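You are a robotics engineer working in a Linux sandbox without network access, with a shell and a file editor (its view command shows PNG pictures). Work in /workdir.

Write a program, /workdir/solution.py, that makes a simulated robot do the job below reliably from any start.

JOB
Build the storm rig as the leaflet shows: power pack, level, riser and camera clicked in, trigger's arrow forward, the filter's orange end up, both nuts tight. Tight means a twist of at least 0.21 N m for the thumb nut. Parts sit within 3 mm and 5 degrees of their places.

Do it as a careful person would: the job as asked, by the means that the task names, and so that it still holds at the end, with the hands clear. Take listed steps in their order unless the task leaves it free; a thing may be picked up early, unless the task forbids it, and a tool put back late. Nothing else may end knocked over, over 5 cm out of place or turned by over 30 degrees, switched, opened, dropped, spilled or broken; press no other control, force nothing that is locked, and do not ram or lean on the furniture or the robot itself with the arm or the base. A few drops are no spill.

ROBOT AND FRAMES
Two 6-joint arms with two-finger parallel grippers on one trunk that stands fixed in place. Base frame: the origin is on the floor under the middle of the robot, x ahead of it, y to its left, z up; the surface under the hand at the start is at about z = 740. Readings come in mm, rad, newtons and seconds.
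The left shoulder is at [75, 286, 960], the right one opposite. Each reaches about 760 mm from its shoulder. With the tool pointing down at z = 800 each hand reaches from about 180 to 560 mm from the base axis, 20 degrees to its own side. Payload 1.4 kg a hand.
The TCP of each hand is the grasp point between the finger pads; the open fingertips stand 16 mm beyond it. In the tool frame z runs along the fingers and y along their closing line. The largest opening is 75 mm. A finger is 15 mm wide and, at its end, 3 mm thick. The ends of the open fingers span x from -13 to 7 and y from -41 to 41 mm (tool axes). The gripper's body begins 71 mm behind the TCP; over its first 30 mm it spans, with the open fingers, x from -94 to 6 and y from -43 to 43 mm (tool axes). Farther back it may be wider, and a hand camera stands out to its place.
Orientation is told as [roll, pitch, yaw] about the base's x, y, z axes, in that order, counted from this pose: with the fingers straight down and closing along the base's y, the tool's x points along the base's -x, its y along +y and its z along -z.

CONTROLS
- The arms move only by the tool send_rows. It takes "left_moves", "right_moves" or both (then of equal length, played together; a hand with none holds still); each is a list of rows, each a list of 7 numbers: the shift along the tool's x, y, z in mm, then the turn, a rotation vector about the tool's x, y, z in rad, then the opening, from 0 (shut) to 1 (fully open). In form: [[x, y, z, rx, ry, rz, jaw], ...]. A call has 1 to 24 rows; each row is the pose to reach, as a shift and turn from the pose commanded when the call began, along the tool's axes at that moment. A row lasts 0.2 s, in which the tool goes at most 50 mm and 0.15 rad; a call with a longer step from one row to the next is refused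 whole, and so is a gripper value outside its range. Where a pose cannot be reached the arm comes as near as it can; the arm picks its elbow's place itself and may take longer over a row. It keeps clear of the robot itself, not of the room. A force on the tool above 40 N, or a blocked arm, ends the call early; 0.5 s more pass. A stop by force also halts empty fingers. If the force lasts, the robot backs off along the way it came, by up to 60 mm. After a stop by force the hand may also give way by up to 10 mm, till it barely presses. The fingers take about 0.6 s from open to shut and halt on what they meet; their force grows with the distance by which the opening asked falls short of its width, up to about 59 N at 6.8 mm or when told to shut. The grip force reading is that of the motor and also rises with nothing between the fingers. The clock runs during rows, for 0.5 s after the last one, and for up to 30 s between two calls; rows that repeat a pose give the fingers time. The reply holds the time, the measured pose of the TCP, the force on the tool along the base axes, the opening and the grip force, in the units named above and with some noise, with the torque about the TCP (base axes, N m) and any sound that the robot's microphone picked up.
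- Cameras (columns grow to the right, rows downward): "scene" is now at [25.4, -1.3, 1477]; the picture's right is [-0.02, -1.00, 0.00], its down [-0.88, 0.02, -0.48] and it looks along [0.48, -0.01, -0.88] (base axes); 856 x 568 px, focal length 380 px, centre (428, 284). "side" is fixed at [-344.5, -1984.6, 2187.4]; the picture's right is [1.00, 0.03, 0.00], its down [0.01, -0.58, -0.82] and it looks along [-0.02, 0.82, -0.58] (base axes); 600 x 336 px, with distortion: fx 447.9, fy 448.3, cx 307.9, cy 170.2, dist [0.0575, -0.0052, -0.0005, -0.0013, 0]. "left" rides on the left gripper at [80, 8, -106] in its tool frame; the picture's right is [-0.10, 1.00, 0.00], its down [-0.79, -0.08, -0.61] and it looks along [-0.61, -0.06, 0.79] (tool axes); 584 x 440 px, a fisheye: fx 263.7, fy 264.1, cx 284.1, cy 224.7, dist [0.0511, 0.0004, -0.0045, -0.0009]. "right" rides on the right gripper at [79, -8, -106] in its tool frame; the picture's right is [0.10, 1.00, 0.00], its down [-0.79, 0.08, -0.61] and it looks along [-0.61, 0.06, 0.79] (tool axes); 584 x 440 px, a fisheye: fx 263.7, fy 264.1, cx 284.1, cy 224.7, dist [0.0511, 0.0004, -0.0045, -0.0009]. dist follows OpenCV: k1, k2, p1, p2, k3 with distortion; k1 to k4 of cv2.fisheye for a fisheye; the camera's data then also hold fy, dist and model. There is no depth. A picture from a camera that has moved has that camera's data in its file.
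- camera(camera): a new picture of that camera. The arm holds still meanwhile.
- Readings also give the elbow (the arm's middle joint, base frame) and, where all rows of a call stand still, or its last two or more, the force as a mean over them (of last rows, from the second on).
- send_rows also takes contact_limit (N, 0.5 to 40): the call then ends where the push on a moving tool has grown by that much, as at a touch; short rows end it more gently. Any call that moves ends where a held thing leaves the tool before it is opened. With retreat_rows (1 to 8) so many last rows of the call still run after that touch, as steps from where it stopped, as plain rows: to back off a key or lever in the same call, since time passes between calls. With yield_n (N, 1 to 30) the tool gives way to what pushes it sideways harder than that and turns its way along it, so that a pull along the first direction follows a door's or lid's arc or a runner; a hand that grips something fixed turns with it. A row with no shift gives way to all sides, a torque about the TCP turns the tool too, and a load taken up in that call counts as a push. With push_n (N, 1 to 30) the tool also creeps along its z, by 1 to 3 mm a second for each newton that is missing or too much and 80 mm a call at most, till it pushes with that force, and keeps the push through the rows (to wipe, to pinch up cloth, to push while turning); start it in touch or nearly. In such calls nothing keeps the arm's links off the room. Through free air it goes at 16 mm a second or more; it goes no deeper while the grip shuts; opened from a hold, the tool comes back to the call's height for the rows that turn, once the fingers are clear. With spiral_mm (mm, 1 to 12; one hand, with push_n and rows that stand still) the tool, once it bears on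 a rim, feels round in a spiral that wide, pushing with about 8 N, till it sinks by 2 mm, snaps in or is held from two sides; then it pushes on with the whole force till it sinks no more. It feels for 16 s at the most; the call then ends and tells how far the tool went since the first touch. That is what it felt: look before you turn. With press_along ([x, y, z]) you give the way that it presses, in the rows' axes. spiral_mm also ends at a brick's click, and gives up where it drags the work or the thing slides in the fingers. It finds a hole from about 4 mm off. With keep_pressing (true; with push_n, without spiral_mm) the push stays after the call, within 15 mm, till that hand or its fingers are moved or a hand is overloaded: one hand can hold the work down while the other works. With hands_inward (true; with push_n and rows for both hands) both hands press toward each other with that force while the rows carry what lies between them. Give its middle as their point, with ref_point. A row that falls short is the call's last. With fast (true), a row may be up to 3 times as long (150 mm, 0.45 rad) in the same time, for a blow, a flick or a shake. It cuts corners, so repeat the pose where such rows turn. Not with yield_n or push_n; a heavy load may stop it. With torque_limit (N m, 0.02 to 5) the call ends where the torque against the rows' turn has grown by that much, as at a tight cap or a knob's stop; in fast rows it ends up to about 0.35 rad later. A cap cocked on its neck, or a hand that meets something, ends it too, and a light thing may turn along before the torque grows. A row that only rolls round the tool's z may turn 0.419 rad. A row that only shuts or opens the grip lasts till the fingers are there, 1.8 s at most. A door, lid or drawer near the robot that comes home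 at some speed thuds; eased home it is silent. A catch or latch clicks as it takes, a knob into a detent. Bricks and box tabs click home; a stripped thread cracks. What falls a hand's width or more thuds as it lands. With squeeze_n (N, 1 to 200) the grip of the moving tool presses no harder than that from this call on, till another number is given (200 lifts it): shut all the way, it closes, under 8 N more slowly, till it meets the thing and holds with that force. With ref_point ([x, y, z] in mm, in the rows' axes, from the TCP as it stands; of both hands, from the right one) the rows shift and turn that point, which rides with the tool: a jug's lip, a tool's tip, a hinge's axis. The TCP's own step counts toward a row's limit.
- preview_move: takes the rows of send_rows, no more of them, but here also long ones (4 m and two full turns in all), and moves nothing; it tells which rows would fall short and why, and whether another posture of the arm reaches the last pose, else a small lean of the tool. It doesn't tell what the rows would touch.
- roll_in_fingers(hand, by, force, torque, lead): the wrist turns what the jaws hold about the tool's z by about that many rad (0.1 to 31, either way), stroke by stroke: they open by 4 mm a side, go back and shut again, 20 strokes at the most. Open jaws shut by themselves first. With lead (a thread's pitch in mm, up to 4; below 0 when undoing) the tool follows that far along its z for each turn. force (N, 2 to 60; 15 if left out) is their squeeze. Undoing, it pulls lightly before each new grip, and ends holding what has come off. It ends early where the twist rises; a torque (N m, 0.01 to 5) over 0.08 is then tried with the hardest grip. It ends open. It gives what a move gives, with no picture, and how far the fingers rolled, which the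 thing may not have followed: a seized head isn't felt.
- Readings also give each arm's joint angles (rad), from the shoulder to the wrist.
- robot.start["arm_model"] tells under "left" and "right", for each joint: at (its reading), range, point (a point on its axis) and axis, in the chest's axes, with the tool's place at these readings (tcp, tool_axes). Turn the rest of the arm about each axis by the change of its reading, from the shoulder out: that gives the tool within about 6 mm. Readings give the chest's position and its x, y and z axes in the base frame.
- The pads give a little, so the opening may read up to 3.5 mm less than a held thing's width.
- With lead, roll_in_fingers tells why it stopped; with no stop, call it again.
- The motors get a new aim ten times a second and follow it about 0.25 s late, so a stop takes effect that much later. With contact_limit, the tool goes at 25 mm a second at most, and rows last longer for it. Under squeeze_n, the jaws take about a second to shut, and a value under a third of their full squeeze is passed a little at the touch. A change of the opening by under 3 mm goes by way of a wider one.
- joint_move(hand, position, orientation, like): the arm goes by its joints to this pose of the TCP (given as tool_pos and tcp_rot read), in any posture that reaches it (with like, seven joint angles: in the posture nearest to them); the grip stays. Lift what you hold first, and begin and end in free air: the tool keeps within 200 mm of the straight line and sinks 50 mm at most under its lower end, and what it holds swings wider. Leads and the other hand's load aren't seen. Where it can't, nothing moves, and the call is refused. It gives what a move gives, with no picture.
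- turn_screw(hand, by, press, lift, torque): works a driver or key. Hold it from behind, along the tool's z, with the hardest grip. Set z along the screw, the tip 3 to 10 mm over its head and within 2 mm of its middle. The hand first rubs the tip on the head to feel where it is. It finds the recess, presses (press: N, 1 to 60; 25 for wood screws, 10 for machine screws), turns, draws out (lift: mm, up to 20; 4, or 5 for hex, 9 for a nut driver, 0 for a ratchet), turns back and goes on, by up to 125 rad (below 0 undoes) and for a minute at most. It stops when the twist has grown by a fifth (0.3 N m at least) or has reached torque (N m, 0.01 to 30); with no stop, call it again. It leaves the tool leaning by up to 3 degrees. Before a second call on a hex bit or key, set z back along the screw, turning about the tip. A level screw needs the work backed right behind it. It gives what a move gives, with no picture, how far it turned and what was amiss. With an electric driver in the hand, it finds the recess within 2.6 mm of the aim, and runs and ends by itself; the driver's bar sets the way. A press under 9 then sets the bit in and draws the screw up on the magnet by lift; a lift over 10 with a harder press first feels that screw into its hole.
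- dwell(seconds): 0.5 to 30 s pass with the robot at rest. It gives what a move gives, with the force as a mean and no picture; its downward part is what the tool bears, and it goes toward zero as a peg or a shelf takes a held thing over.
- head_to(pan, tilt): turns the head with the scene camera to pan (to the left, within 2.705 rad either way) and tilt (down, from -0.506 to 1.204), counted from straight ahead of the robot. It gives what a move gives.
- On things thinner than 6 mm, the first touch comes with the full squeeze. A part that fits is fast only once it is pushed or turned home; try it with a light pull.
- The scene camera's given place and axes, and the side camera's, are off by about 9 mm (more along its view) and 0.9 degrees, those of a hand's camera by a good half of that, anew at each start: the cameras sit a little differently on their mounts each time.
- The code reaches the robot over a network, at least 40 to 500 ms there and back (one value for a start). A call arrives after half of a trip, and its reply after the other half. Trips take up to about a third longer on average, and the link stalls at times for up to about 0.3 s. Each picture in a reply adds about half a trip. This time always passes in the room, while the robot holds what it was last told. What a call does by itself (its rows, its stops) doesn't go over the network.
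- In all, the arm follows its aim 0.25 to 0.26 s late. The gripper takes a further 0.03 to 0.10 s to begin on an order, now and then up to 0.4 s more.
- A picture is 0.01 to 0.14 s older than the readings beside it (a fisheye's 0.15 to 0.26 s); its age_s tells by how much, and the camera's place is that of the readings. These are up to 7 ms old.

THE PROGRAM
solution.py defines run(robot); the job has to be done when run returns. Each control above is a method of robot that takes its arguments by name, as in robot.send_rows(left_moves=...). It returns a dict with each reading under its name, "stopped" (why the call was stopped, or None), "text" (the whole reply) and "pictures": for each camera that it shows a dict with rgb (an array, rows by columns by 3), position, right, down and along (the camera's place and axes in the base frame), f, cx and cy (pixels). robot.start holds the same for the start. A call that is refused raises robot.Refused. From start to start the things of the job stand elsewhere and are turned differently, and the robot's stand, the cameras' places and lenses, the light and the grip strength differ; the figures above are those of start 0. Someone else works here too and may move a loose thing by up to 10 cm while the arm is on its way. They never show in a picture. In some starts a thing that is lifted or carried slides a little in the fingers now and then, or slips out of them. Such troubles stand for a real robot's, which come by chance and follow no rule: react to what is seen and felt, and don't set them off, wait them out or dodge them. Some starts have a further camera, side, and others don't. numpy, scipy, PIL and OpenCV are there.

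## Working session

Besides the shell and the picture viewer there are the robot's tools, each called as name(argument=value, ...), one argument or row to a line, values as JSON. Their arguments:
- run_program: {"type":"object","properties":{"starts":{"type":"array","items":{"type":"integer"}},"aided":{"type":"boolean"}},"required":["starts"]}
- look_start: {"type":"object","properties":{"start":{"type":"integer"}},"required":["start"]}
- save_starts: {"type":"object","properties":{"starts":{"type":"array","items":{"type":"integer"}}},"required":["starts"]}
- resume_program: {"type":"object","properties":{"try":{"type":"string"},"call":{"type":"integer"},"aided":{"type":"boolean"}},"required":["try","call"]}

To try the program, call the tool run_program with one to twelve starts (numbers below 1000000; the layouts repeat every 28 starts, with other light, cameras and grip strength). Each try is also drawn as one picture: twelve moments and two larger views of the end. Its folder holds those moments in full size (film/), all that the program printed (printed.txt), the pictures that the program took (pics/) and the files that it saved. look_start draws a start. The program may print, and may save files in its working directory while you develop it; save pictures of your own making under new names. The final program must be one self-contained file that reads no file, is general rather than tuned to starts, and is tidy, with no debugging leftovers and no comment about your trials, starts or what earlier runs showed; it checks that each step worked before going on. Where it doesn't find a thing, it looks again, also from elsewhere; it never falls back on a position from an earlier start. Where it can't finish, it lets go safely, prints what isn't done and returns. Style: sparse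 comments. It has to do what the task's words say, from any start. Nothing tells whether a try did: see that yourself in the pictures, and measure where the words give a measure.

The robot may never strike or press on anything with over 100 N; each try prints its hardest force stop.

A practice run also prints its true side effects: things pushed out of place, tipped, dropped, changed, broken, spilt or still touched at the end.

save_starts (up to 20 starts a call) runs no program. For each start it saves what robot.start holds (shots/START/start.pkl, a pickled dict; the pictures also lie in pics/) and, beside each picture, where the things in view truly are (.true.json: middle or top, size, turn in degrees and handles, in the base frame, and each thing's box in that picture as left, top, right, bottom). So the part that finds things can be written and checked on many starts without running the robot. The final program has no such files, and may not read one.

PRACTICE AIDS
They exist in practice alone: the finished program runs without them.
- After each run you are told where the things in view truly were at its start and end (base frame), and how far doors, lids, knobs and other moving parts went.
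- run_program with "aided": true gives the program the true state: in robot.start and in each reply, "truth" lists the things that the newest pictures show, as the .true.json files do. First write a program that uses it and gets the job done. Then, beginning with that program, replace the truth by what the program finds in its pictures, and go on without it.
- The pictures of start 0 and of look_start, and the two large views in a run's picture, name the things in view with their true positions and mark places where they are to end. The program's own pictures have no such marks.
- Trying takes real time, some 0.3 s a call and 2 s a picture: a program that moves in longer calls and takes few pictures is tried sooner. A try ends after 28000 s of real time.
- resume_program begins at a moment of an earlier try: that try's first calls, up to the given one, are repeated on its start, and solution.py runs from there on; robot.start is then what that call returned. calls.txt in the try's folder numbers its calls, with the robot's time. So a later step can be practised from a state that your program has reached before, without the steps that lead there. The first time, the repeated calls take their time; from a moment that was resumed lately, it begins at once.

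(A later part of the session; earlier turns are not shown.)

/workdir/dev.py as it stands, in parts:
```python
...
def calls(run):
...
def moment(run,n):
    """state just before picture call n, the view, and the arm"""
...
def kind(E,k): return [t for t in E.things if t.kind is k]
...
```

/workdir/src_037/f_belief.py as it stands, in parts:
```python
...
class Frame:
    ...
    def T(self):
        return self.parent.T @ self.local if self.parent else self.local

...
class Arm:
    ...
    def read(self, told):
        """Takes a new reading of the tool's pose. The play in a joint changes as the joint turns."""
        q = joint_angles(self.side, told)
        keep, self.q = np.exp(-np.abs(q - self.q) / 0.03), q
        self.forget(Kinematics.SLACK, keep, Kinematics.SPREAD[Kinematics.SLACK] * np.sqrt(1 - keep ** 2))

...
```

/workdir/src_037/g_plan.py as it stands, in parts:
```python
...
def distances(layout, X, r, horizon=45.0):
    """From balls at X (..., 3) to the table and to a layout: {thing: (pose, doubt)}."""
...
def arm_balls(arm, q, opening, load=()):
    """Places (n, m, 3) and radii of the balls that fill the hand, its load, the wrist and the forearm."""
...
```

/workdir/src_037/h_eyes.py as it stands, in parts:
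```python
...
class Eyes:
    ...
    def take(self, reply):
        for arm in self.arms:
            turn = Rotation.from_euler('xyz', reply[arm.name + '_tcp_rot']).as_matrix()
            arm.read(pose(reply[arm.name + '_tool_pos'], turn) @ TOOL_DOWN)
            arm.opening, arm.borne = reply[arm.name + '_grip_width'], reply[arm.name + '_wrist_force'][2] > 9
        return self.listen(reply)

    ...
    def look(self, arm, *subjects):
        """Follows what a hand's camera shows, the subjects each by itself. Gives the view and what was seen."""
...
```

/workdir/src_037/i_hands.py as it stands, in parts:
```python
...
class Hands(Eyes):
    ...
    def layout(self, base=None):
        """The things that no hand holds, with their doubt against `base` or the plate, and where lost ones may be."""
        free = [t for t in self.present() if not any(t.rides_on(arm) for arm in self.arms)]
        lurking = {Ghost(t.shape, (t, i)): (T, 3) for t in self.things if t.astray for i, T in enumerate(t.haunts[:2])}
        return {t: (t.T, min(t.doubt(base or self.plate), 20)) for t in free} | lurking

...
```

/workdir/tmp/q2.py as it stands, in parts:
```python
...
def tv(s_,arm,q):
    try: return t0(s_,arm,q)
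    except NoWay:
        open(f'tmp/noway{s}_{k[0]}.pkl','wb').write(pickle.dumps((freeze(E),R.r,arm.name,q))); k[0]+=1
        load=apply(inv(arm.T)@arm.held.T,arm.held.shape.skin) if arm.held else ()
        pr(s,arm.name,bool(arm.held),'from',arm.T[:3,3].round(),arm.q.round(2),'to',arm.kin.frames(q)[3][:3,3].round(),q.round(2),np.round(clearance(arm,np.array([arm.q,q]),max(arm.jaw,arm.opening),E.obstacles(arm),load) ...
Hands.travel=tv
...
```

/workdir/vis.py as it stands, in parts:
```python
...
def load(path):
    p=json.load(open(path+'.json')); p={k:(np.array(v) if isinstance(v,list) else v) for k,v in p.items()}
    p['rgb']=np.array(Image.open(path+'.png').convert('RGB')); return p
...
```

```bash
cd /workdir && python show.py 037_start162 3 420 600 | cut -c1-230 | head -150
```

```text
== 037_start162
420 l 3  [333.1 105.5 784.5] F [0. 1. 2.] w 31.1 
421 look roof0.92/2 plat0.63/1 stan0.67/2
422 l 7 {'contact_limit': 14} [329.1 89.3 764.7] F [-1. 1. 2.] w 31.1 
423 l 1  [328.9 88.5 764. ] F [-1. 0. 2.] w 13.5 
424 l 5  [328.5 89.9 782.3] F [0. -0. -3.] w 13.5 
425 l 13  [512. -42.2 1030.1] F [-5. 4. -4.] w 13.5 
426 l 13  [285.1 -207.4 1006.4] F [-1. 2. -3.] w 13.5 
427 look 
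427 held roof0.37/11
428 l 4 {'contact_limit': 16} [283.7 -207.1 994.2] F [2. -4. 0.] w 13.5 
429 look 
429 held roof0.38/2
430 l 4 {'contact_limit': 16} [283.7 -207.4 993.8] F [-0. 2. -2.] w 13.5 
431 l 3 {'contact_limit': 16} [283. -206.9 991.4] F [-0. -2. -1.] w 13.5 
432 l 3 {'contact_limit': 16} [284.8 -208.7 996. ] F [-3. 5. -4.] w 13.5 
433 look 
433 held roof0.39/0
433 aimed [1.8 1. 24.6]
434 l 4  [284.1 -207.7 991. ] F [1. 0. -1.] w 13.5 
435 l 3  [284.5 -207.5 991.1] F [0. -1. -1.] w 13.5 
436 l 3  [283.4 -206.8 993. ] F [0. -0. -0.] w 13.5 
437 l 10 {'contact_limit': 6} [283.9 -209.6 990.1] F [-3. 3. -2.] w 13.5 stopped in row 4 (left hand): touch
437 lowered [2.5 0. 18.7]
438 l 6 {'push_n': 8, 'spiral_mm': 3} [286.4 -207.3 987.6] F [2. -3. 9.] w 13.5 the left tool went since the first touch: [0.7, 2.0, -0.6]
438 spiral [1.8 2.9 15.9]
439 look 
439 held !roof0.20/7
439 seen [1.8 2.9 15.9]
440 l 4  [285.5 -203.4 991.6] F [-2. 2. -1.] w 13.5 
441 l 4  [285.7 -201.5 993.3] F [-2. 2. -2.] w 13.5 
442 l 4  [285.9 -202.4 995.1] F [-0. 1. -3.] w 13.5 
443 l 4  [284.4 -206.8 1011.6] F [-2. 4. -3.] w 13.5 
444 look 
444 held !roof0.18/24 !roof0.23/12
445 l 5 {'contact_limit': 16} [285.3 -210.4 996.8] F [2. -3. 1.] w 13.5 
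446 l 3 {'contact_limit': 16} [285.3 -208.7 996.8] F [2. -3. 2.] w 13.5 
447 l 3 {'contact_limit': 16} [282.3 -207.3 997.4] F [-1. 5. -2.] w 13.5 
448 look 
448 held !roof0.26/27
449 l 4 {'contact_limit': 16} [285.9 -211.2 995.3] F [3. -3. 4.] w 13.5 
450 l 4 {'contact_limit': 16} [284.5 -210.8 994.7] F [2. -3. 3.] w 13.5 
451 l 5 {'contact_limit': 16} [284.6 -209.9 994.2] F [-1. 1. 2.] w 13.5 
452 look 
452 held !roof0.22/5
452 aimed [3.1 0.8 22.8]
453 l 4  [284. -208.4 994.1] F [2. -4. 5.] w 13.7 
454 l 3  [284.3 -208.5 991.7] F [2. -3. 5.] w 13.7 
455 l 3  [283.7 -206.3 992.6] F [0. -2. 5.] w 13.5 
456 l 10 {'contact_limit': 6} [284.2 -208.2 980.7] F [-2. 4. -2.] w 13.5 stopped in row 8 (left hand): touch
456 lowered [1. 0.5 9.3]
457 l 8 {'push_n': 6} [285. -209.6 979.6] F [1. -2. 10.] w 13.5 
458 look 
458 held !roof0.19/14
458 seen [2.6 1.5 8. ]
459 l 1  [284.7 -209.7 981.6] F [0. 0. 0.] w 21.4 
460 l 7  [285.5 -172.4 1012.6] F [0. -2. -1.] w 21.4 
461 look !plat0.32/14 !roof0.60/80 !plat0.59/68 !roof0.62/68
461 left [0. 0. 0.] None False
462 l 17  [429.9 390.7 1015.8] F [3. 0. 2.] w 21.4 
463 l 17  [75.2 532.4 1008. ] F [0. 3. -0.] w 21.4 
464 r 13  [218.7 -383.7 1007.4] F [-0. -0. 0.] w 10.1 
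465 r 12  [212. -267.4 1002.8] F [-1. -0. -0.] w 10.1 
466 look plat0.57/3
466 confirm False 0.2
467 r 14  [260.3 -147. 1002.9] F [-1. -2. -2.] w 10.1 
468 look plat0.58/2
468 confirm False 0.6
469 r 14  [330.1 -224.1 1005.5] F [-1. 1. -0.] w 10.1 
470 look plat0.46/13
470 confirm False 0.8
470 trace 
470 PRINT Setback: the rain roof is not in its seat.
471 r 13  [240.5 -475.3 1006.7] F [1. -2. 2.] w 10.1 
472 r 13  [78.1 -533.8 1006.4] F [-1. -2. 1.] w 10.1 
473 survey !plat0.41/3 leaf0.89/17 nut0.90/1 !nut0.06/0
475 r 21  [213.6 -328. 1015.5] F [-0. 0. 0.] w 10.1 
476 look plat0.64/7
476 guesses [287.2 -198.7 956.2] [(0.74, [285.0, -201.0, 957.0], 5), (0.73, [285.0, -201.0, 957.0], 5), (0.57, [283.0, -205.0, 958.0], 5)]
477 r 21  [78.6 -531.6 1005.3] F [0. 2. -2.] w 10.1 
478 l 16  [438.1 328.8 1049.4] F [-2. -1. -3.] w 21.4 
479 l 15  [352.8 -64.5 1080.8] F [1. -0. 2.] w 21.4 
480 look roof0.47/0 plat0.66/2
481 l 12  [145.8 -161.5 1090.1] F [-0. -0. 1.] w 21.4 
482 look roof0.78/2 plat0.70/2
482 decide rain roof [(0.0, 0), (0.67, 5), (0.62, 5), (0.62, 5), (0.62, 5), (0.59, 175), (0.05, 180), (0.62, 5), (0.62, 5), (0.62, 5), (0.62, 5), (0.62, 5)]
483 l 12  [283.6 -179.3 1014.1] F [-1. 1. 0.] w 21.4 
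484 look !plat0.31/14 !roof0.58/87 !plat0.57/61 !roof0.59/62
484 left [0. 0. 0.] None False
485 l 17  [435.8 384.7 1013.2] F [4. 2. 1.] w 21.4 
486 l 17  [74.6 533.5 1007.5] F [1. 2. -0.] w 21.4 
487 r 12  [227.4 -405.7 1009.7] F [1. -1. 1.] w 10.1 
488 r 12  [238.4 -280.9 1010. ] F [-0. 1. -0.] w 10.1 
489 look plat0.58/2
489 confirm False 0.2
490 r 16  [250. -174.4 996.8] F [1. 0. -0.] w 10.1 
491 look plat0.51/1
491 confirm False 0.5
492 r 9  [266.7 -219.4 1041.5] F [-2. -1. -1.] w 10.1 
493 look !plat0.42/4
493 confirm False 0.6
493 trace 
493 PRINT Setback: the rain roof is not in its seat.
494 r 18  [79.3 -535.6 1007.9] F [-1. 0. -0.] w 10.1 
495 survey !plat0.40/3 leaf0.89/18 nut0.90/1 !nut0.05/1
497 r 20  [278.6 -241.1 1034.5] F [2. -1. 0.] w 10.1 
498 look !plat0.13/3
498 guesses [287.2 -198.7 956.2] [(0.88, [282.0, -200.0, 955.0], 6), (0.88, [282.0, -200.0, 956.0], 6), (0.88, [282.0, -200.0, 956.0], 6)]
499 r 21  [76.1 -532.5 1006.1] F [-1. 0. 1.] w 10.1 
500 l 17  [422.4 341.3 1052. ] F [0. 0. 0.] w 21.4 
501 l 16  [339.2 -58.3 1072.9] F [-2. 2. -3.] w 21.4 
502 look roof0.50/0 plat0.53/2
503 l 19  [176.9 -61.1 1077.9] F [1. -1. 0.] w 21.4 
504 look roof0.59/3 plat0.67/3
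504 decide rain roof [(0.01, 0), (0.67, 5), (0.62, 5), (0.62, 5), (0.62, 5), (0.62, 5), (0.59, 175), (0.02, 180), (0.62, 5), (0.62, 5), (0.62, 5), (0.62, 5)]
505 l 16  [285.3 -181.7 1016.3] F [-2. 3. -2.] w 21.4 
506 look !plat0.31/8 !roof0.54/87 !plat0.41/56 !roof0.55/66
506 left [0. 0. 0.] None False
507 l 17  [438.9 384.5 1012.5] F [1. 0. -0.] w 21.4 
508 l 18  [75.6 533. 1010.3] F [0. 1. 1.] w 21.4 
509 r 13  [233.7 -398.5 1000.9] F [0. -1. -1.] w 10.1 
510 r 13  [239. -250.7 996.8] F [1. -1. 1.] w 10.1 
511 look plat0.57/3
511 confirm False 0.4
512 r 13  [208.7 -443.7 1002.9] F [-1. 1. -2.] w 10.1 
513 r 13  [77.5 -532.8 1006.6] F [-1. 0. 0.] w 10.1 
514 l 18  [496.6 148.8 1038.1] F [-5. 3. -2.] w 21.4 
515 l 17  [210.6 -238. 997.4] F [1. -5. 1.] w 21.4 
516 look plat0.55/2
516 confirm False 0.6
517 l 8  [272.8 -180.3 1030.6] F [0. -2. -1.] w 21.4 
518 look plat0.52/4
518 confirm False 0.7
518 trace 
518 PRINT Setback: the rain roof is not in its seat.
519 l 16  [456.4 341.3 1029.2] F [3. -0. 1.] w 21.4 
520 l 16  [76.7 535.7 1007. ] F [0. 0. 0.] w 21.4 
521 survey !plat0.40/3 leaf0.89/17 nut0.90/1 !nut0.06/0
523 r 22  [286.4 -301.3 1054.7] F [1. -0. 0.] w 10.1 
524 look !plat0.35/2
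524 guesses [286.7 -198.5 957.4] [(0.91, [283.0, -199.0, 956.0], 5), (0.9, [283.0, -199.0, 956.0], 5), (0.9, [283.0, -200.0, 956.0], 5)]
525 r 22  [77. -531.8 1005.3] F [0. 2. -1.] w 10.1 
526 l 16  [439.5 346.1 1045.5] F [-3. -1. -2.] w 21.4 
527 l 15  [391.2 -43.1 1067.9] F [0. -1. 2.] w 21.4 
528 look !roof0.41/0 plat0.62/1
529 l 12  [153.3 -122.1 1105.1] F [1. -3. 2.] w 21.4 
530 look roof0.85/0 plat0.75/1
530 decide rain roof [(0.05, 0), (0.73, 5), (0.68, 5), (0.68, 5), (0.68, 5), (0.67, 175), (0.07, 180), (0.68, 5), (0.68, 5), (0.68, 5), (0.68, 5), (0.68, 5)]
531 l 10  [285.1 -182.6 1018.2] F [2. -2. 1.] w 21.4 
532 look !plat0.30/20 !roof0.55/87 !plat0.59/73 !roof0.56/59
```

```bash
cd /workdir && python show.py 037_start166 3 555 660 | cut -c1-200 | head -110; cat tmp/o.py | head -30; cat tmp/v.py | head -20
```

```text
== 037_start166
555 l 3 {'contact_limit': 16} [366.2 -32.3 971.4] F [-2. 1. -1.] w 15.2 
556 look plat0.68/0
556 held post0.69/1
556 aimed [2. -0.3 40.6]
557 l 3  [366.2 -33.2 970. ] F [-1. 1. -1.] w 15.2 
558 l 3  [365.1 -31.7 967. ] F [-0. 1. -2.] w 15.2 
559 l 3  [367.7 -31.7 970. ] F [-4. 2. -2.] w 15.2 
560 l 16 {'contact_limit': 6} [366.1 -32.6 932.3] F [-1. -0. 1.] w 15.2 stopped in row 15 (left hand): touch
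560 lowered [-0.7 -0.2 1.3]
561 l 8 {'push_n': 6} [365.8 -32.4 931.4] F [2. -1. 7.] w 15.2 
562 look plat0.66/1
562 held post0.75/2
562 seen [-0.8 0.2 1.1]
563 l 1  [366. -32. 932.7] F [-1. -0. -1.] w 24.4 
564 l 7  [367.8 -5.4 973.8] F [0. -0. -1.] w 24.4 
565 look plat0.66/0 post0.73/3
565 left [-0.2 0.1 1.5] None True
565 step 12 rain roof left 38.0 0.9 False
566 l 15  [405.7 124.9 972.4] F [2. -1. 1.] w 31.4 
567 l 14  [407.1 195.2 807.2] F [-1. -1. 0.] w 31.4 
568 look roof0.92/2 stan0.84/2
569 l 6  [424.2 205.3 782.5] F [-1. 0. 0.] w 31.4 
570 look roof0.88/1 stan0.81/0
571 l 7 {'contact_limit': 14} [439.7 213.7 762.1] F [-2. -0. 1.] w 31.4 
572 l 3 {'contact_limit': 14} [438.8 212.4 761.7] F [1. -0. -0.] w 31.4 
573 l 1  [439.2 211.7 761.8] F [2. -0. -0.] w 13.5 
574 l 5  [437.5 212.2 779.5] F [-0. -0. -3.] w 13.5 
575 l 14  [473.1 14.4 1010.2] F [-4. 3. -4.] w 13.5 
576 l 14  [366.5 -123.3 997.5] F [4. -4. 0.] w 13.5 
577 look 
577 held roof0.34/7
578 l 4 {'contact_limit': 16} [366.8 -126. 988.8] F [3. -3. 0.] w 13.5 
579 l 3 {'contact_limit': 16} [366.6 -125.4 986.8] F [1. -0. -2.] w 13.5 
580 look 
580 held roof0.39/4
581 l 3 {'contact_limit': 16} [367.1 -125.9 986.5] F [2. -2. -1.] w 13.5 
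582 l 3 {'contact_limit': 16} [367.4 -125.9 984. ] F [2. -1. -1.] w 13.5 
583 l 3 {'contact_limit': 16} [367. -125.4 984. ] F [3. -3. -1.] w 13.5 
584 look 
584 held roof0.38/0
584 aimed [-0.2 0.1 19.8]
585 l 10 {'contact_limit': 6} [367.6 -130.7 980.2] F [0. 0. 0.] w 13.5 stopped in row 6 (left hand): touch
585 lowered [5.6 0.9 15.9]
586 l 6 {'push_n': 8, 'spiral_mm': 3} [367.5 -131.2 972.9] F [2. 2. 7.] w 13.5 the left tool went since the first touch: [0.1, 1.7, -5.0]
586 spiral [7. 1.2 8.6]
587 l 8 {'push_n': 6} [367. -131.1 973.1] F [0. 2. 6.] w 13.5 
588 look 
588 held roof0.49/3
588 seen [6.8 0.7 8.5]
589 l 5  [362.7 -124.8 983.8] F [-1. 4. -3.] w 13.5 
590 l 5  [365.6 -129.3 987.8] F [3. -3. 0.] w 13.5 
591 l 3  [367.2 -130.3 993.5] F [4. -3. -1.] w 13.5 
592 l 6  [367.6 -126.5 1006.1] F [-4. 3. -3.] w 13.5 
593 look 
593 held roof0.35/1
594 l 5 {'contact_limit': 16} [366.5 -125.6 984.9] F [-1. 1. -3.] w 13.5 
595 l 3 {'contact_limit': 16} [367.1 -126. 988.2] F [-0. 0. -2.] w 13.5 
596 look 
596 held roof0.37/0
597 l 3 {'contact_limit': 16} [367.4 -124.3 984.6] F [3. -3. -0.] w 13.5 
598 l 3 {'contact_limit': 16} [366.6 -124.7 985. ] F [2. -2. -1.] w 13.5 
599 l 3 {'contact_limit': 16} [366.7 -126.3 986.3] F [3. -3. -0.] w 13.5 
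600 look 
600 held roof0.35/2
600 aimed [0.8 -0.3 22.2]
601 l 3  [367.3 -127.1 988.7] F [-2. 3. -3.] w 13.5 
602 l 4  [366.8 -125.3 983.3] F [-2. 2. -3.] w 13.5 
603 l 3  [367.3 -126.1 984.9] F [-3. 3. -2.] w 13.5 
604 l 10 {'contact_limit': 6} [367.7 -129.4 981.9] F [-1. 2. -2.] w 13.5 stopped in row 4 (left hand): touch
604 lowered [4. 0.9 17.6]
605 l 6 {'push_n': 8, 'spiral_mm': 3} [368.2 -130.4 974. ] F [1. -0. 5.] w 13.5 the left tool went since the first touch: [0.1, 1.7, -5.7] stopped in row 6 (left hand): it sank and bears again, or is 
605 spiral [6.2 1.6 9.8]
606 l 8 {'push_n': 6} [367.8 -130.5 973. ] F [2. -1. 8.] w 13.5 
607 look 
607 held roof0.47/3
607 seen [6.2 1.3 8.4]
608 l 1  [368.1 -129.5 974.3] F [-0. 1. 0.] w 21.4 
609 l 7  [366.8 -92.8 1006.8] F [1. -0. -1.] w 21.4 
610 look !plat0.32/14 !roof0.59/120 !plat0.57/81 !roof0.59/78
610 left [0. 0. 0.] None False
611 l 16  [387.4 446.6 1005.8] F [2. 2. 1.] w 21.4 
612 l 16  [72.4 533.4 1010.7] F [1. 1. 2.] w 21.4 
613 r 15  [317.1 -447.4 1030.1] F [-1. 1. -0.] w 9.9 
614 r 15  [403. -217.5 1055.7] F [-2. 0. -2.] w 9.9 
615 look !plat0.38/2
615 confirm False 0.6
616 r 17  [294. -98.7 1011.6] F [0. 1. 1.] w 9.9 
617 look plat0.57/1
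617 confirm False 0.6
618 r 12  [355.7 -59.1 1025.8] F [1. 1. 1.] w 9.9 
619 look plat0.46/2
619 confirm False 0.7
619 trace 
619 PRINT Setback: the rain roof is not in its seat.
620 r 22  [72.2 -532.6 1006.2] F [0. -2. 1.] w 9.9 
621 survey !plat0.43/1 leaf0.89/17 nut0.92/3 nut0.93/1
623 r 13  [335.2 -420. 1043. ] F [0. -0. 1.] w 9.9 
624 r 13  [378.7 -163. 1066.1] F [-2. -0. -2.] w 9.9 
625 look !plat0.06/0
625 guesses [358.6 -121.7 956. ] [(0.48, [356.0, -121.0, 956.0], 5), (0.48, [356.0, -121.0, 956.0], 5), (0.47, [356.0, -121.0, 957.0], 5)]
626 r 13  [279.2 -481.2 1032.6] F [2. -1. 2.] w 9.9 
627 r 13  [75.3 -533.7 1005. ] F [0. -1. 1.] w 9.9 
628 l 16  [400.5 377.5 1058.5] F [-3. -1. -2.] w 21.4 
629 l 16  [399. 48.6 1086.8] F [-2. 2. -3.] w 21.4 
630 look !roof0.41/0 plat0.76/2
631 l 16  [176.6 -89.5 1057.5] F [0. -2. 0.] w 21.4 
632 look roof0.70/0 plat0.74/2
632 decide rain roof [(0.02, 0), (0.52, 5), (0.47, 5), (0.47, 5), (0.47, 5), (0.47, 5), (0.47, 5), (0.47, 5), (0.47, 5), (0.47, 5), (0.47, 5)]
633 l 14  [376.3 342.2 1025.4] F [2. -0. 2.] w 21.4 
"""python tmp/o.py RUN calls : overlay before the look"""
exec(open('dev.py').read())
ims=[]
for n in map(int,sys.argv[2:]):
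    E,arm,r=moment(sys.argv[1],n); v=E.picture(); ims.append(overlay(E,v,1.3,n))
sheet(ims,2)
"""python tmp/v.py RUN call[:span] ... : held part and base, as believed after the look"""
exec(open('dev.py').read())
ims=[]
for a in sys.argv[2:]:
    n,span=(list(map(int,a.split(':')))+[0])[:2]
    E,arm,r=moment(sys.argv[1],n)
    if arm.held:
        step=max([s for s in range(len(STEPS)) if STEPS[s][0] is arm.held.kind and s not in E.fitted][:1]); base=E.seat_of(step).base
        v,seen=E.look(arm,base); E.see_held(v,arm,True); ts=[arm.held,base]
    else:
        v,seen=E.look(arm); t=min(E.present(),key=lambda t:t.shape.distance(apply(inv(t.T),arm.T[None,:3,3]))[0]); ts=[t]
    ims.append(closeup(E,v,ts[0],span or None,500,n,ts)); print(n,TR)
sheet(ims,min(3,len(ims)))
```

```bash
cd /workdir && python tmp/o.py 037_start162 427 433 439 458 461 482
```

```text
(no output)
```

View /workdir/tmp/m.png

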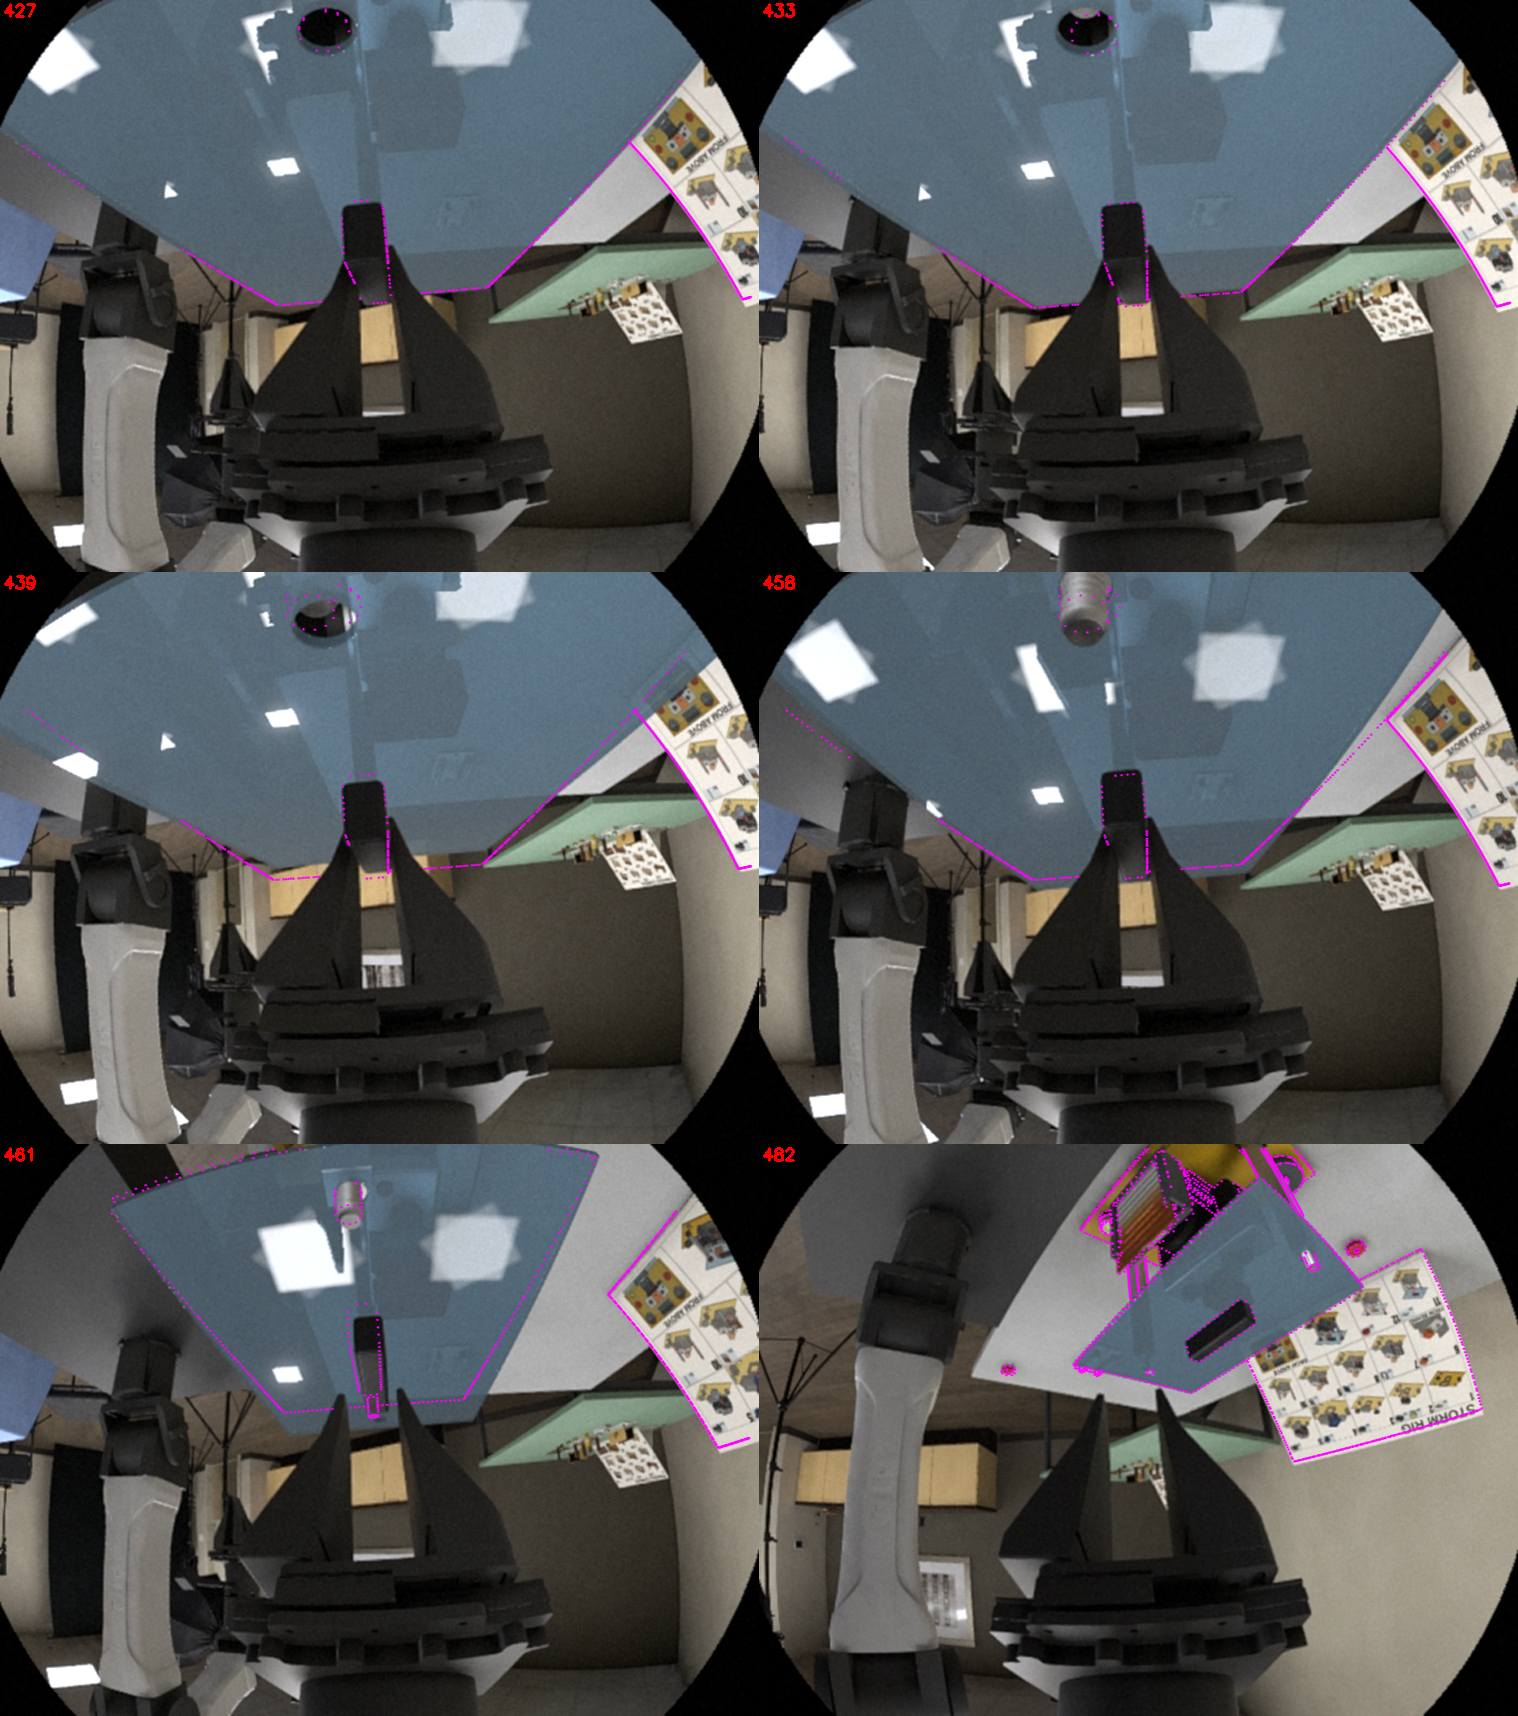

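```bash
cd /workdir && cat > tmp/roofs.py <<'EOF'
import pickle,glob,sys,numpy as np
exec(open('dev.py').read().split('\n')[0]) if 0 else None
import importlib
for d in sorted(sum((glob.glob(f'runs/{p}_start*') for p in sys.argv[1:]),[])):
    try: log=pickle.load(open(d+'/calls.pkl','rb'))
    except Exception as e: continue
    out=[];step=None
    for l in log:
        if l[0]=='note':
            t=l[2]
            if t[0]=='mark': step=t[1]
            if step==12:
                if t[0]=='step': out.append(f'{t[3][0]}{t[4]:.0f}')
                if t[0] in('aimed','lowered','spiral','seen','wiggle'): out.append(t[0][0:2]+'(%.1f %.1f %.0f)'%tuple(t[1]))
                if t[0]=='PRINT': out.append('!'+t[1][9:40])
    print(d[5:],' '.join(out)[:330])
EOF
python tmp/roofs.py 034 035 036 037
```

```text
034_start67 l20 ai(0.6 -0.7 21) lo(-0.8 -0.2 -0) se(-0.7 0.0 -1)
034_start69 
034_start71 
034_start72 l20 !the rain roof slipped out of th r38 ai(-0.4 0.2 21) lo(0.1 0.4 0) se(-3.4 0.4 -1)
034_start73 l30 ai(-0.4 -0.3 22) lo(0.8 -0.8 0) se(1.2 0.9 -2)
034_start74 l0 l30 ai(0.7 0.4 21) lo(3.1 0.2 1) se(3.7 0.8 -0)
034_start76 
034_start77 l30 ai(-0.1 -0.3 21) lo(0.3 0.0 0) se(1.8 0.1 -1)
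034_start78 l20 !the rain roof slipped out of th l10 ai(0.5 0.2 21) lo(-0.1 0.6 -0) se(-1.7 -0.1 -1)
034_start79 l20 !the rain roof slipped out of th l0 l20 ai(0.4 -0.4 21) lo(-1.1 -0.7 0) se(-0.7 0.1 -1)
034_start80 l30 ai(-0.4 -0.2 21) lo(1.1 0.4 2) se(3.6 1.4 -1)
034_start82 
035_start103 r10 ai(0.1 -0.2 20) lo(1.1 -0.2 -0) se(0.5 0.2 -1)
035_start109 l30 ai(-0.2 0.2 23) lo(0.2 0.0 -0) se(2.5 1.5 -2)
035_start111 l30 ai(-0.1 0.2 21) lo(1.1 0.8 -0) se(2.4 1.4 -2)
035_start84 l20 ai(0.9 0.5 22) lo(-0.6 -0.7 1) se(-1.8 -0.1 -1)
035_start85 
035_start86 l30 ai(-0.1 0.2 21) lo(0.0 0.1 1) se(3.6 0.8 -1)
035_start87 l20 ai(0.4 0.6 21) lo(1.6 0.9 0) se(1.4 0.5 -1)
035_start88 l20 ai(0.4 -0.3 20) lo(0.8 1.1 0) se(0.4 1.1 -1)
035_start89 r20 ai(-0.2 -0.6 22) lo(1.3 -0.5 1) se(1.4 -0.3 -0)
035_start93 l30 ai(0.3 0.3 20) lo(-0.7 0.4 0) se(0.5 2.2 -1)
035_start94 l38 ai(0.2 0.8 24) lo(-2.6 -0.6 17) sp(-2.1 4.0 9) se(-2.0 4.3 9) ai(0.2 0.1 21) lo(4.9 0.5 19) sp(11.6 2.5 9) se(11.8 2.9 8)
035_start96 l30 ai(-0.6 -0.5 21) lo(2.4 0.7 0) se(4.2 0.7 -2)
036_start118 l20 ai(-0.4 0.5 21) lo(-0.3 0.1 -0) se(-0.9 -0.5 -1)
036_start119 l38 ai(0.2 -0.4 20) lo(3.0 0.9 2) se(4.3 1.1 2)
036_start120 l20 ai(-0.3 -0.8 21) lo(0.4 0.1 1) se(-0.6 0.5 -0)
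036_start123 l20 ai(-0.1 -0.2 21) lo(0.0 -0.4 0) se(-0.1 0.0 -1)
036_start125 l20 ai(0.2 -0.4 21) lo(2.6 0.4 16) sp(-1.1 2.4 -1) se(-0.8 3.3 -1)
036_start126 l20 ai(0.3 -0.2 22) lo(1.0 0.9 0) se(-0.0 0.2 -0)
036_start127 l30 ai(-0.6 -0.6 21) lo(1.8 -0.3 -0) se(1.8 0.9 -1)
036_start128 l20 ai(-0.5 0.1 20) lo(-1.2 0.1 0) se(-1.6 -0.1 -0)
036_start129 l30 ai(0.6 1.1 21) lo(-0.3 -0.8 -0) se(0.6 -1.0 -0)
036_start130 l0 l30 ai(-0.5 -0.2 22) lo(-1.3 -0.4 1) se(0.9 0.1 -1)
036_start132 l30 ai(0.8 -0.4 21) lo(4.5 0.1 13) se(6.2 0.7 11) ai(0.0 1.1 21) lo(-1.7 -1.7 -0) se(-1.7 -1.0 -2)
036_start133 l30 !the rain roof slipped out of th r38 ai(0.1 0.3 21) lo(0.2 -0.1 1) se(-0.2 0.2 -0)
037_start140 l20 ai(-1.7 -0.8 19) lo(-0.9 -0.3 10) se(-0.3 -0.6 0)
037_start141 l0 l20 ai(-0.5 -0.1 21) lo(-2.5 -0.8 18) sp(0.3 -0.3 9) se(0.2 -0.3 9) ai(0.1 -0.2 22) lo(4.1 0.9 16) sp(3.0 0.4 9) se(1.9 0.1 9)
037_start142 l38 ai(0.2 0.1 20) lo(-3.3 -1.5 11) se(1.2 1.0 -0)
037_start143 
037_start144 l20 ai(-0.3 0.6 22) lo(-0.2 0.4 -0) se(-1.4 0.4 -1)
037_start145 r20 ai(-0.7 0.2 21) lo(1.3 -0.7 0) se(1.0 -0.8 -0)
037_start149 l30 ai(0.1 0.4 21) lo(1.9 -0.3 1) se(2.0 0.3 -1)
037_start150 l44 ai(0.1 0.2 21) lo(5.8 1.0 15) sp(8.8 0.8 7) se(9.2 1.4 8) ai(-0.0 -0.6 22) lo(1.8 0.9 19) sp(1.1 1.5 16) se(1.1 1.5 16) ai(-0.6 -0.5 21) lo(-0.1 -1.2 2) se(1.7 0.5 -1)
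037_start162 l38 ai(1.8 1.0 25) lo(2.5 0.0 19) sp(1.8 2.9 16) se(1.8 2.9 16) ai(3.1 0.8 23) lo(1.0 0.5 9) se(2.6 1.5 8) !the rain roof is not in its sea !the rain roof is not in its sea !the rain roof is not in its sea !the rain roof is not in its sea
037_start163 l20 ai(-0.4 0.2 21) lo(-1.4 -0.4 0) se(-1.1 0.1 -1)
037_start164 l30 ai(-0.1 -0.3 21) lo(1.3 -0.8 0) se(1.6 -0.0 -2)
037_start166 l38 ai(-0.2 0.1 20) lo(5.6 0.9 16) sp(7.0 1.2 9) se(6.8 0.7 8) ai(0.8 -0.3 22) lo(4.0 0.9 18) sp(6.2 1.6 10) se(6.2 1.3 8) !the rain roof is not in its sea !the rain roof is not home. r31 !the rain roof does not stand as r21 !the rain roof does not stand as !the rain roof is not in its sea !no rain roof is in sight. !the rain ro
```

```bash
cd /workdir && diff <(cat src_036/j_skills.py) <(cat src_037/j_skills.py) | grep -n "reach\|borne" ; cat tmp/miss.py | head -30; python show.py 037_start141 3 | awk '/step 12/{f=1} f{print} /step 13/{exit}' | cut -c1-170 | tail -48
```

```text
25:<         self.reach(arm, self.tool_for(arm, raised(spot, 5)), 2, 8)
31:>         self.reach(arm, self.tool_for(arm, raised(spot, 5)), 2, 8, contact_limit=16)
46:>             if arm.borne and out[2]:
import glob,pickle,sys,re
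for d in sorted(glob.glob('/workdir/runs/'+sys.argv[1])):
    L=pickle.load(open(d+'/calls.pkl','rb')); n=-1
    for name,kw,r,t in L:
        if name!='note': n+=1; continue
        if r[0]=='look' and (r[1].count('!')>=2 or 'FOUND' in r[1] or (r[1].count('!')==1 and len(r[1].split())==1)): print(d.split('_')[-1],n,r[1][:150])
433 l 1  [313.6 278.8 761.2] F [2. -1. 0.] w 13.5 
434 l 5  [313.4 278.8 780.2] F [0. 0. -3.] w 13.5 
435 l 22  [319.3 -62.2 996.5] F [-3. 3. -3.] w 13.5 
436 look 
436 held roof0.74/1
437 l 4 {'contact_limit': 16} [318.7 -62.3 981.7] F [4. -2. -1.] w 13.5 
438 l 3 {'contact_limit': 16} [318.1 -62.9 984.1] F [1. -3. -1.] w 13.5 
439 look 
439 held roof0.75/0
440 l 3 {'contact_limit': 16} [317.9 -62.1 980.7] F [3. -2. -1.] w 13.5 
441 look 
441 held roof0.75/0
441 aimed [-0.5 -0.1 20.8]
442 l 10 {'contact_limit': 6} [316.7 -60.4 977.8] F [3. -3. 2.] w 13.5 stopped in row 3 (left hand): touch
442 lowered [-2.5 -0.8 18. ]
443 l 6 {'push_n': 8, 'spiral_mm': 3} [317.4 -63.5 969.1] F [3. -2. 3.] w 13.5 the left tool went since the first touch: [0.5, -4.8, -7.1] stopped in row 6 (left hand): i
443 spiral [0.3 -0.3 9.3]
444 l 8 {'push_n': 6} [317.4 -63.4 968.8] F [1. -1. 5.] w 13.5 
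445 look 
445 held !roof0.76/102
445 seen [0.2 -0.3 9. ]
446 l 5  [317.3 -61.8 984.8] F [-2. 3. -3.] w 13.5 
447 l 4  [318.2 -62.4 997.8] F [-2. 3. -2.] w 13.5 
448 look 
448 held !roof0.68/66 roof0.78/1
449 l 6 {'contact_limit': 16} [317.3 -60.6 980.5] F [1. -3. -0.] w 13.5 
450 l 3 {'contact_limit': 16} [317.6 -62.7 983.5] F [2. -1. -2.] w 13.5 
451 look 
451 held roof0.58/0
452 l 3 {'contact_limit': 16} [317.9 -62.5 980.9] F [1. -2. -0.] w 13.5 
453 look 
453 held roof0.57/0
453 aimed [0.1 -0.2 21.8]
454 l 3  [318.9 -62.7 980.7] F [-1. 2. -1.] w 13.5 
455 l 3  [318.5 -63.2 979.7] F [0. -0. -0.] w 13.5 
456 l 10 {'contact_limit': 6} [319.8 -66.1 975.4] F [-3. 2. -3.] w 13.5 stopped in row 4 (left hand): touch
456 lowered [4.1 0.9 16.3]
457 l 6 {'push_n': 8, 'spiral_mm': 3} [318.7 -64.1 968. ] F [2. -3. 5.] w 13.5 the left tool went since the first touch: [-2.1, 4.1, -5.8] stopped in row 6 (left hand): i
457 spiral [3. 0.4 9.4]
458 l 8 {'push_n': 6} [318.2 -63.1 967.5] F [-2. 1. 1.] w 13.5 
459 look 
459 held roof0.54/0
459 seen [1.9 0.1 8.9]
460 l 1  [318.1 -63. 967.3] F [-0. 0. 2.] w 21.5 
461 l 7  [313.8 -37.2 1011.6] F [-0. -1. -1.] w 21.5 
462 look !plat0.36/15 !roof0.79/124 plat0.73/76 roof0.77/73
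462 left [-1.5 -0.3 -1.3] None True
462 step 13 thumb nut right 0.0 0.9 FalseTraceback (most recent call last):
  File "/workdir/show.py", line 19, in <module>
    print(n,h[0],len(kw.get(h+'_moves',[])),opt or '',fm(np.array(r[h+'_tool_pos'])),'F',fm(np.array(r[h+'_wrist_force']).round()),'w',r[h+'_grip_width'],' '.join(extra)[:260])
    ~~~~~^^^^^^^^^^^^^^^^^^^^^^^^^^^^^^^^^^^^^^^^^^^^^^^^^^^^^^^^^^^^^^^^^^^^^^^^^^^^^^^^^^^^^^^^^^^^^^^^^^^^^^^^^^^^^^^^^^^^^^^^^^^^^^^^^^^^^^^^^^^^^^^^^^^^^^^^^^^^^^^^^^^^^^^
BrokenPipeError: [Errno 32] Broken pipe
```

```bash
cd /workdir && cat dev.py | cut -c1-220 | head -40; cat > tmp/c1.py <<'EOF'
exec(open('dev.py').read())
log=pickle.load(open('runs/037_start143/calls.pkl','rb')); calls=[l for l in log if l[0]!='note']
for n0,ns in ((219,(220,221,222)),(231,(232,233,234)),(243,(244,245,246,247))):
    E,arm,r=moment('037_start143',n0); E.look(arm)
    lay=E.layout()
    for n in ns:
        rep=calls[n][2]; E.take(rep)
        X,rad,hand,_=arm_balls(arm,arm.q[None],arm.opening)
        out=[]
        for t,pl in lay.items():
            d=distances({t:(pl[0],0)},X,rad)[0]
            if d.min()<30: out.append((t.kind.name,round(d.min(),1),int(d.argmin())-hand,X[0,d.argmin()].round()))
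        print(n,arm.q.round(2),arm.T[:3,3].round(),out,(X[0,:,2]-rad).min().round(),rep['stopped'], np.round(rep['left_wrist_force']),rep['left_ft_torque'])
EOF
python - <<'EOF'
import numpy as np
np.set_printoptions(precision=2,suppress=True)
exec(open('tmp/c1.py').read().replace("arm.q.round(2)","arm.q.round(2).tolist()"))
EOF
```

```text
import os
os.environ['OMP_NUM_THREADS']=os.environ['OPENBLAS_NUM_THREADS']='1'
import sys,glob,pickle,json,time
from PIL import Image
for _f in sorted(glob.glob('/workdir/src/*.py')): exec(compile(open(_f).read(),_f,'exec'))
cv2.setNumThreads(1)
np.set_printoptions(precision=2,suppress=True,linewidth=200)
def logs(pat):
    out=[]
    for f in sorted(glob.glob(f'/workdir/runs/{pat}/log.pkl')):
        for tag,c,r in pickle.load(open(f,'rb')): out.append((f.split('/')[-2],tag,c,r))
    return out
def sheet(ims,cols,name='/workdir/tmp/m.png'):
    ims=list(ims); h=max(i.shape[0] for i in ims); w=max(i.shape[1] for i in ims)
    ims=[np.pad(i,((0,h-i.shape[0]),(0,w-i.shape[1]),(0,0))) for i in ims]
    while len(ims)%cols: ims.append(np.zeros_like(ims[0]))
    Image.fromarray(np.vstack([np.hstack(ims[i:i+cols]) for i in range(0,len(ims),cols)])).save(name)
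PAL=[(255,0,255),(0,255,255),(0,255,0),(255,0,0)]
def zoom(view,c,span,n=500,draw=(),gamma=.7,label=None):
    """virtual camera on point c (camera frame); draw = list of uv arrays"""
    a=unit(c); D=np.linalg.norm(c); u=unit(-EX+a[0]*a) if view.fisheye is not None else unit(EX-a[0]*a); v=np.cross(a,u); s=(np.arange(n)-n/2)*span/n
    uv=view.project(c+s[None,:,None]*u+s[:,None,None]*v).astype(np.float32)
    im=cv2.remap(view.raw,uv,None,cv2.INTER_CUBIC); im=(255*np.clip(im/255,0,1)**gamma).astype(np.uint8)
    for k,pts in enumerate(draw):
        if not len(pts): continue
        d=view.rays(pts); d=d*(D/(d@a))[:,None]; xy=np.c_[d@u,d@v]*n/span+n/2
        for x,y in xy:
            if 0<=x<n and 0<=y<n: cv2.circle(im,(int(x*16),int(y*16)),14,PAL[k%4],-1,cv2.LINE_AA,4)
    if label is not None: cv2.putText(im,str(label),(3,16),0,.55,(255,0,0),2)
    return im
def overlay(E,view,k=1.,label=None,crop=None):
    im=cv2.resize(np.clip(view.rgb*170,0,255).astype(np.uint8),None,fx=k,fy=k,interpolation=cv2.INTER_CUBIC)
    for t in E.present():
        m=Match(view,[(t.shape,np.eye(4))],E.scene(view,[t])); M=inv(view.camera.T)@t.T
        e=m.edges(M,m.nearby(M),int(np.clip(m.size(M)*2.5*k,15,250)))
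        for x,y in (e.uv+.5)*k-.5: cv2.circle(im,(int(x*16),int(y*16)),9,PAL[0],-1,cv2.LINE_AA,4)
    if crop: im=np.ascontiguousarray(im[int(crop[1]*k):int(crop[3]*k),int(crop[0]*k):int(crop[2]*k)])
    if label is not None: cv2.putText(im,str(label),(3,16),0,.55,(255,0,0),2)
    return im
def truth_of(s):Traceback (most recent call last):
  File "<stdin>", line 3, in <module>
  File "<string>", line 4, in <module>
  File "<string>", line 78, in moment
TypeError: 'list' object is not callable
```

```bash
cd /workdir && sed -n 62,95p dev.py | cut -c1-220; sed -i 's/calls=\[l/CL=[l/; s/rep=calls\[n\]/rep=CL[n]/; s/^log=/LG=/; s/for l in log if/for l in LG if/' tmp/c1.py; python tmp/c1.py
```

```text
        r['no']=n
        for c,p in r.get('pictures',{}).items(): p['file']=F[c].pop(0) if F.get(c) else None
        n+=1
    return L
def pic(p): return {**p,'rgb':np.array(Image.open(p['file']).convert('RGB'))}
exec(open('/workdir/rec.py').read()); np.set_printoptions(precision=2)
def start_of(L): return {**L[0][2],'pictures':{k:pic(p) for k,p in L[0][2]['pictures'].items()}}
def shots_of(E,L):
    for name,kw,r,t in L[1:]:
        if name=='note' or 'refused' in r: continue
        if 'left_tool_pos' in r: E.take(r)
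        for c,p in r['pictures'].items():
            yield {a.name:a for a in E.arms}.get(c),pic(p),r
RUNS14=[f'014_start{s}' for s in (30,31,32,34,35,36,45,47,50,52,54,55)]
def moment(run,n):
    """state just before picture call n, the view, and the arm"""
    L=calls(run); k=-1; state=None
    for name,kw,r,t in L:
        if name=='note':
            if r[0]=='state': state=r[1]
        elif 'refused' not in r and r['no']==n:
            E=thaw(state,Still(None)); c=kw['camera']; arm={a.name:a for a in E.arms}.get(c); p=pic(r['pictures'][c])
            E.picture=lambda a=None:E.view(p,arm); return E,arm,r
def closeup(E,v,t,span=None,n=400,label=None,things=None):
    M=inv(v.camera.T)@t.T; d=[]
    for u in things or [t]:
        m=Match(v,[(u.shape,np.eye(4))],E.scene(v,[u])); N=inv(v.camera.T)@u.T; d.append(m.edges(N,m.nearby(N),300).uv)
    return zoom(v,apply(M,t.shape.middle),span or 2.6*t.shape.reach,n,d,label=label)
def kind(E,k): return [t for t in E.things if t.kind is k]
def state(run,n,R=None):
    """last frozen state at or before call n"""
    L=calls(run); st=None
    for name,kw,r,t in L:
        if name=='note':
220 [0.42 1.31 0.65 0.48 2.11 0.75] [668.  98. 767.] [('round weight', np.float64(7.6), -105, array([662., 135., 758.])), ('roof post', np.float64(28.4), 2, array([558.,  75., 978.]))] 752.0 stopped in row 6 (left hand): the force on the tool changed by as much as was asked; the commanded pose now lies on the row's line, as far along as the tool got [ 1. -0. -2.] [0.01, 0.02, -0.01]
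221 [0.42 1.28 0.68 0.47 2.11 0.75] [667.  96. 775.] [('round weight', np.float64(8.8), -104, array([658., 131., 762.]))] 760.0 None [ 4. -2. -0.] [0.03, 0.03, 0.02]
222 [0.41 1.35 0.61 0.47 2.1  0.75] [673. 100. 758.] [('round weight', np.float64(6.5), -104, array([664., 135., 744.])), ('roof post', np.float64(23.1), 2, array([562.,  78., 968.]))] 743.0 stopped in row 6 (left hand): the force on the tool changed by as much as was asked; the commanded pose now lies on the row's line, as far along as the tool got [ 4. -2. -2.] [0.03, 0.08, 0.01]
232 [0.41 1.33 0.59 0.47 2.1  0.74] [681.  97. 777.] [('round weight', np.float64(5.6), -104, array([672., 132., 763.])), ('roof post', np.float64(28.8), 2, array([562.,  78., 984.]))] 761.0 stopped in row 5 (left hand): the force on the tool changed by as much as was asked; the commanded pose now lies on the row's line, as far along as the tool got [-6.  3.  1.] [-0.03, -0.03, -0.02]
233 [0.42 1.31 0.63 0.47 2.1  0.75] [675.  97. 776.] [('round weight', np.float64(6.0), -104, array([666., 131., 762.])), ('roof post', np.float64(30.0), 2, array([559.,  77., 985.]))] 760.0 None [ 6. -3. -0.] [0.04, 0.03, -0.01]
234 [0.41 1.35 0.61 0.45 2.11 0.73] [680. 102. 765.] [('round weight', np.float64(5.2), -100, array([668., 136., 756.])), ('roof post', np.float64(22.7), 2, array([563.,  80., 973.]))] 750.0 stopped in row 5 (left hand): the force on the tool passed its limit at 40 N (the readings are from after the stop); the commanded pose is now the measured one [-8.  4. -2.] [0.06, 0.05, 0.0]
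244 [0.42 1.26 0.72 0.47 2.1  0.73] [660.  98. 775.] [('round weight', np.float64(12.6), -61, array([681.,  69., 762.]))] 760.0 None [-2.  1.  0.] [0.02, -0.05, 0.05]
245 [0.42 1.34 0.62 0.46 2.11 0.72] [676.  99. 765.] [('round weight', np.float64(4.7), -104, array([667., 134., 752.])), ('roof post', np.float64(25.9), 2, array([560.,  76., 974.]))] 751.0 stopped in row 6 (left hand): the force on the tool passed its limit at 43 N (the readings are from after the stop); the commanded pose is now the measured one [-6.  2. -3.] [-0.03, 0.03, -0.05]
246 [0.42 1.31 0.66 0.44 2.11 0.72] [676.  96. 773.] [('round weight', np.float64(4.1), -104, array([667., 132., 760.])), ('roof post', np.float64(29.0), 2, array([557.,  76., 980.]))] 758.0 None [ 6. -3. -1.] [0.03, 0.03, 0.02]
247 [0.41 1.35 0.63 0.46 2.12 0.73] [674. 103. 757.] [('round weight', np.float64(8.5), -61, array([696.,  75., 744.])), ('roof post', np.float64(22.3), 2, array([561.,  78., 966.]))] 742.0 stopped in row 5 (left hand): the force on the tool passed its limit at 40 N (the readings are from after the stop); the commanded pose is now the measured one [-3.  1. -3.] [0.02, 0.06, -0.05]
```

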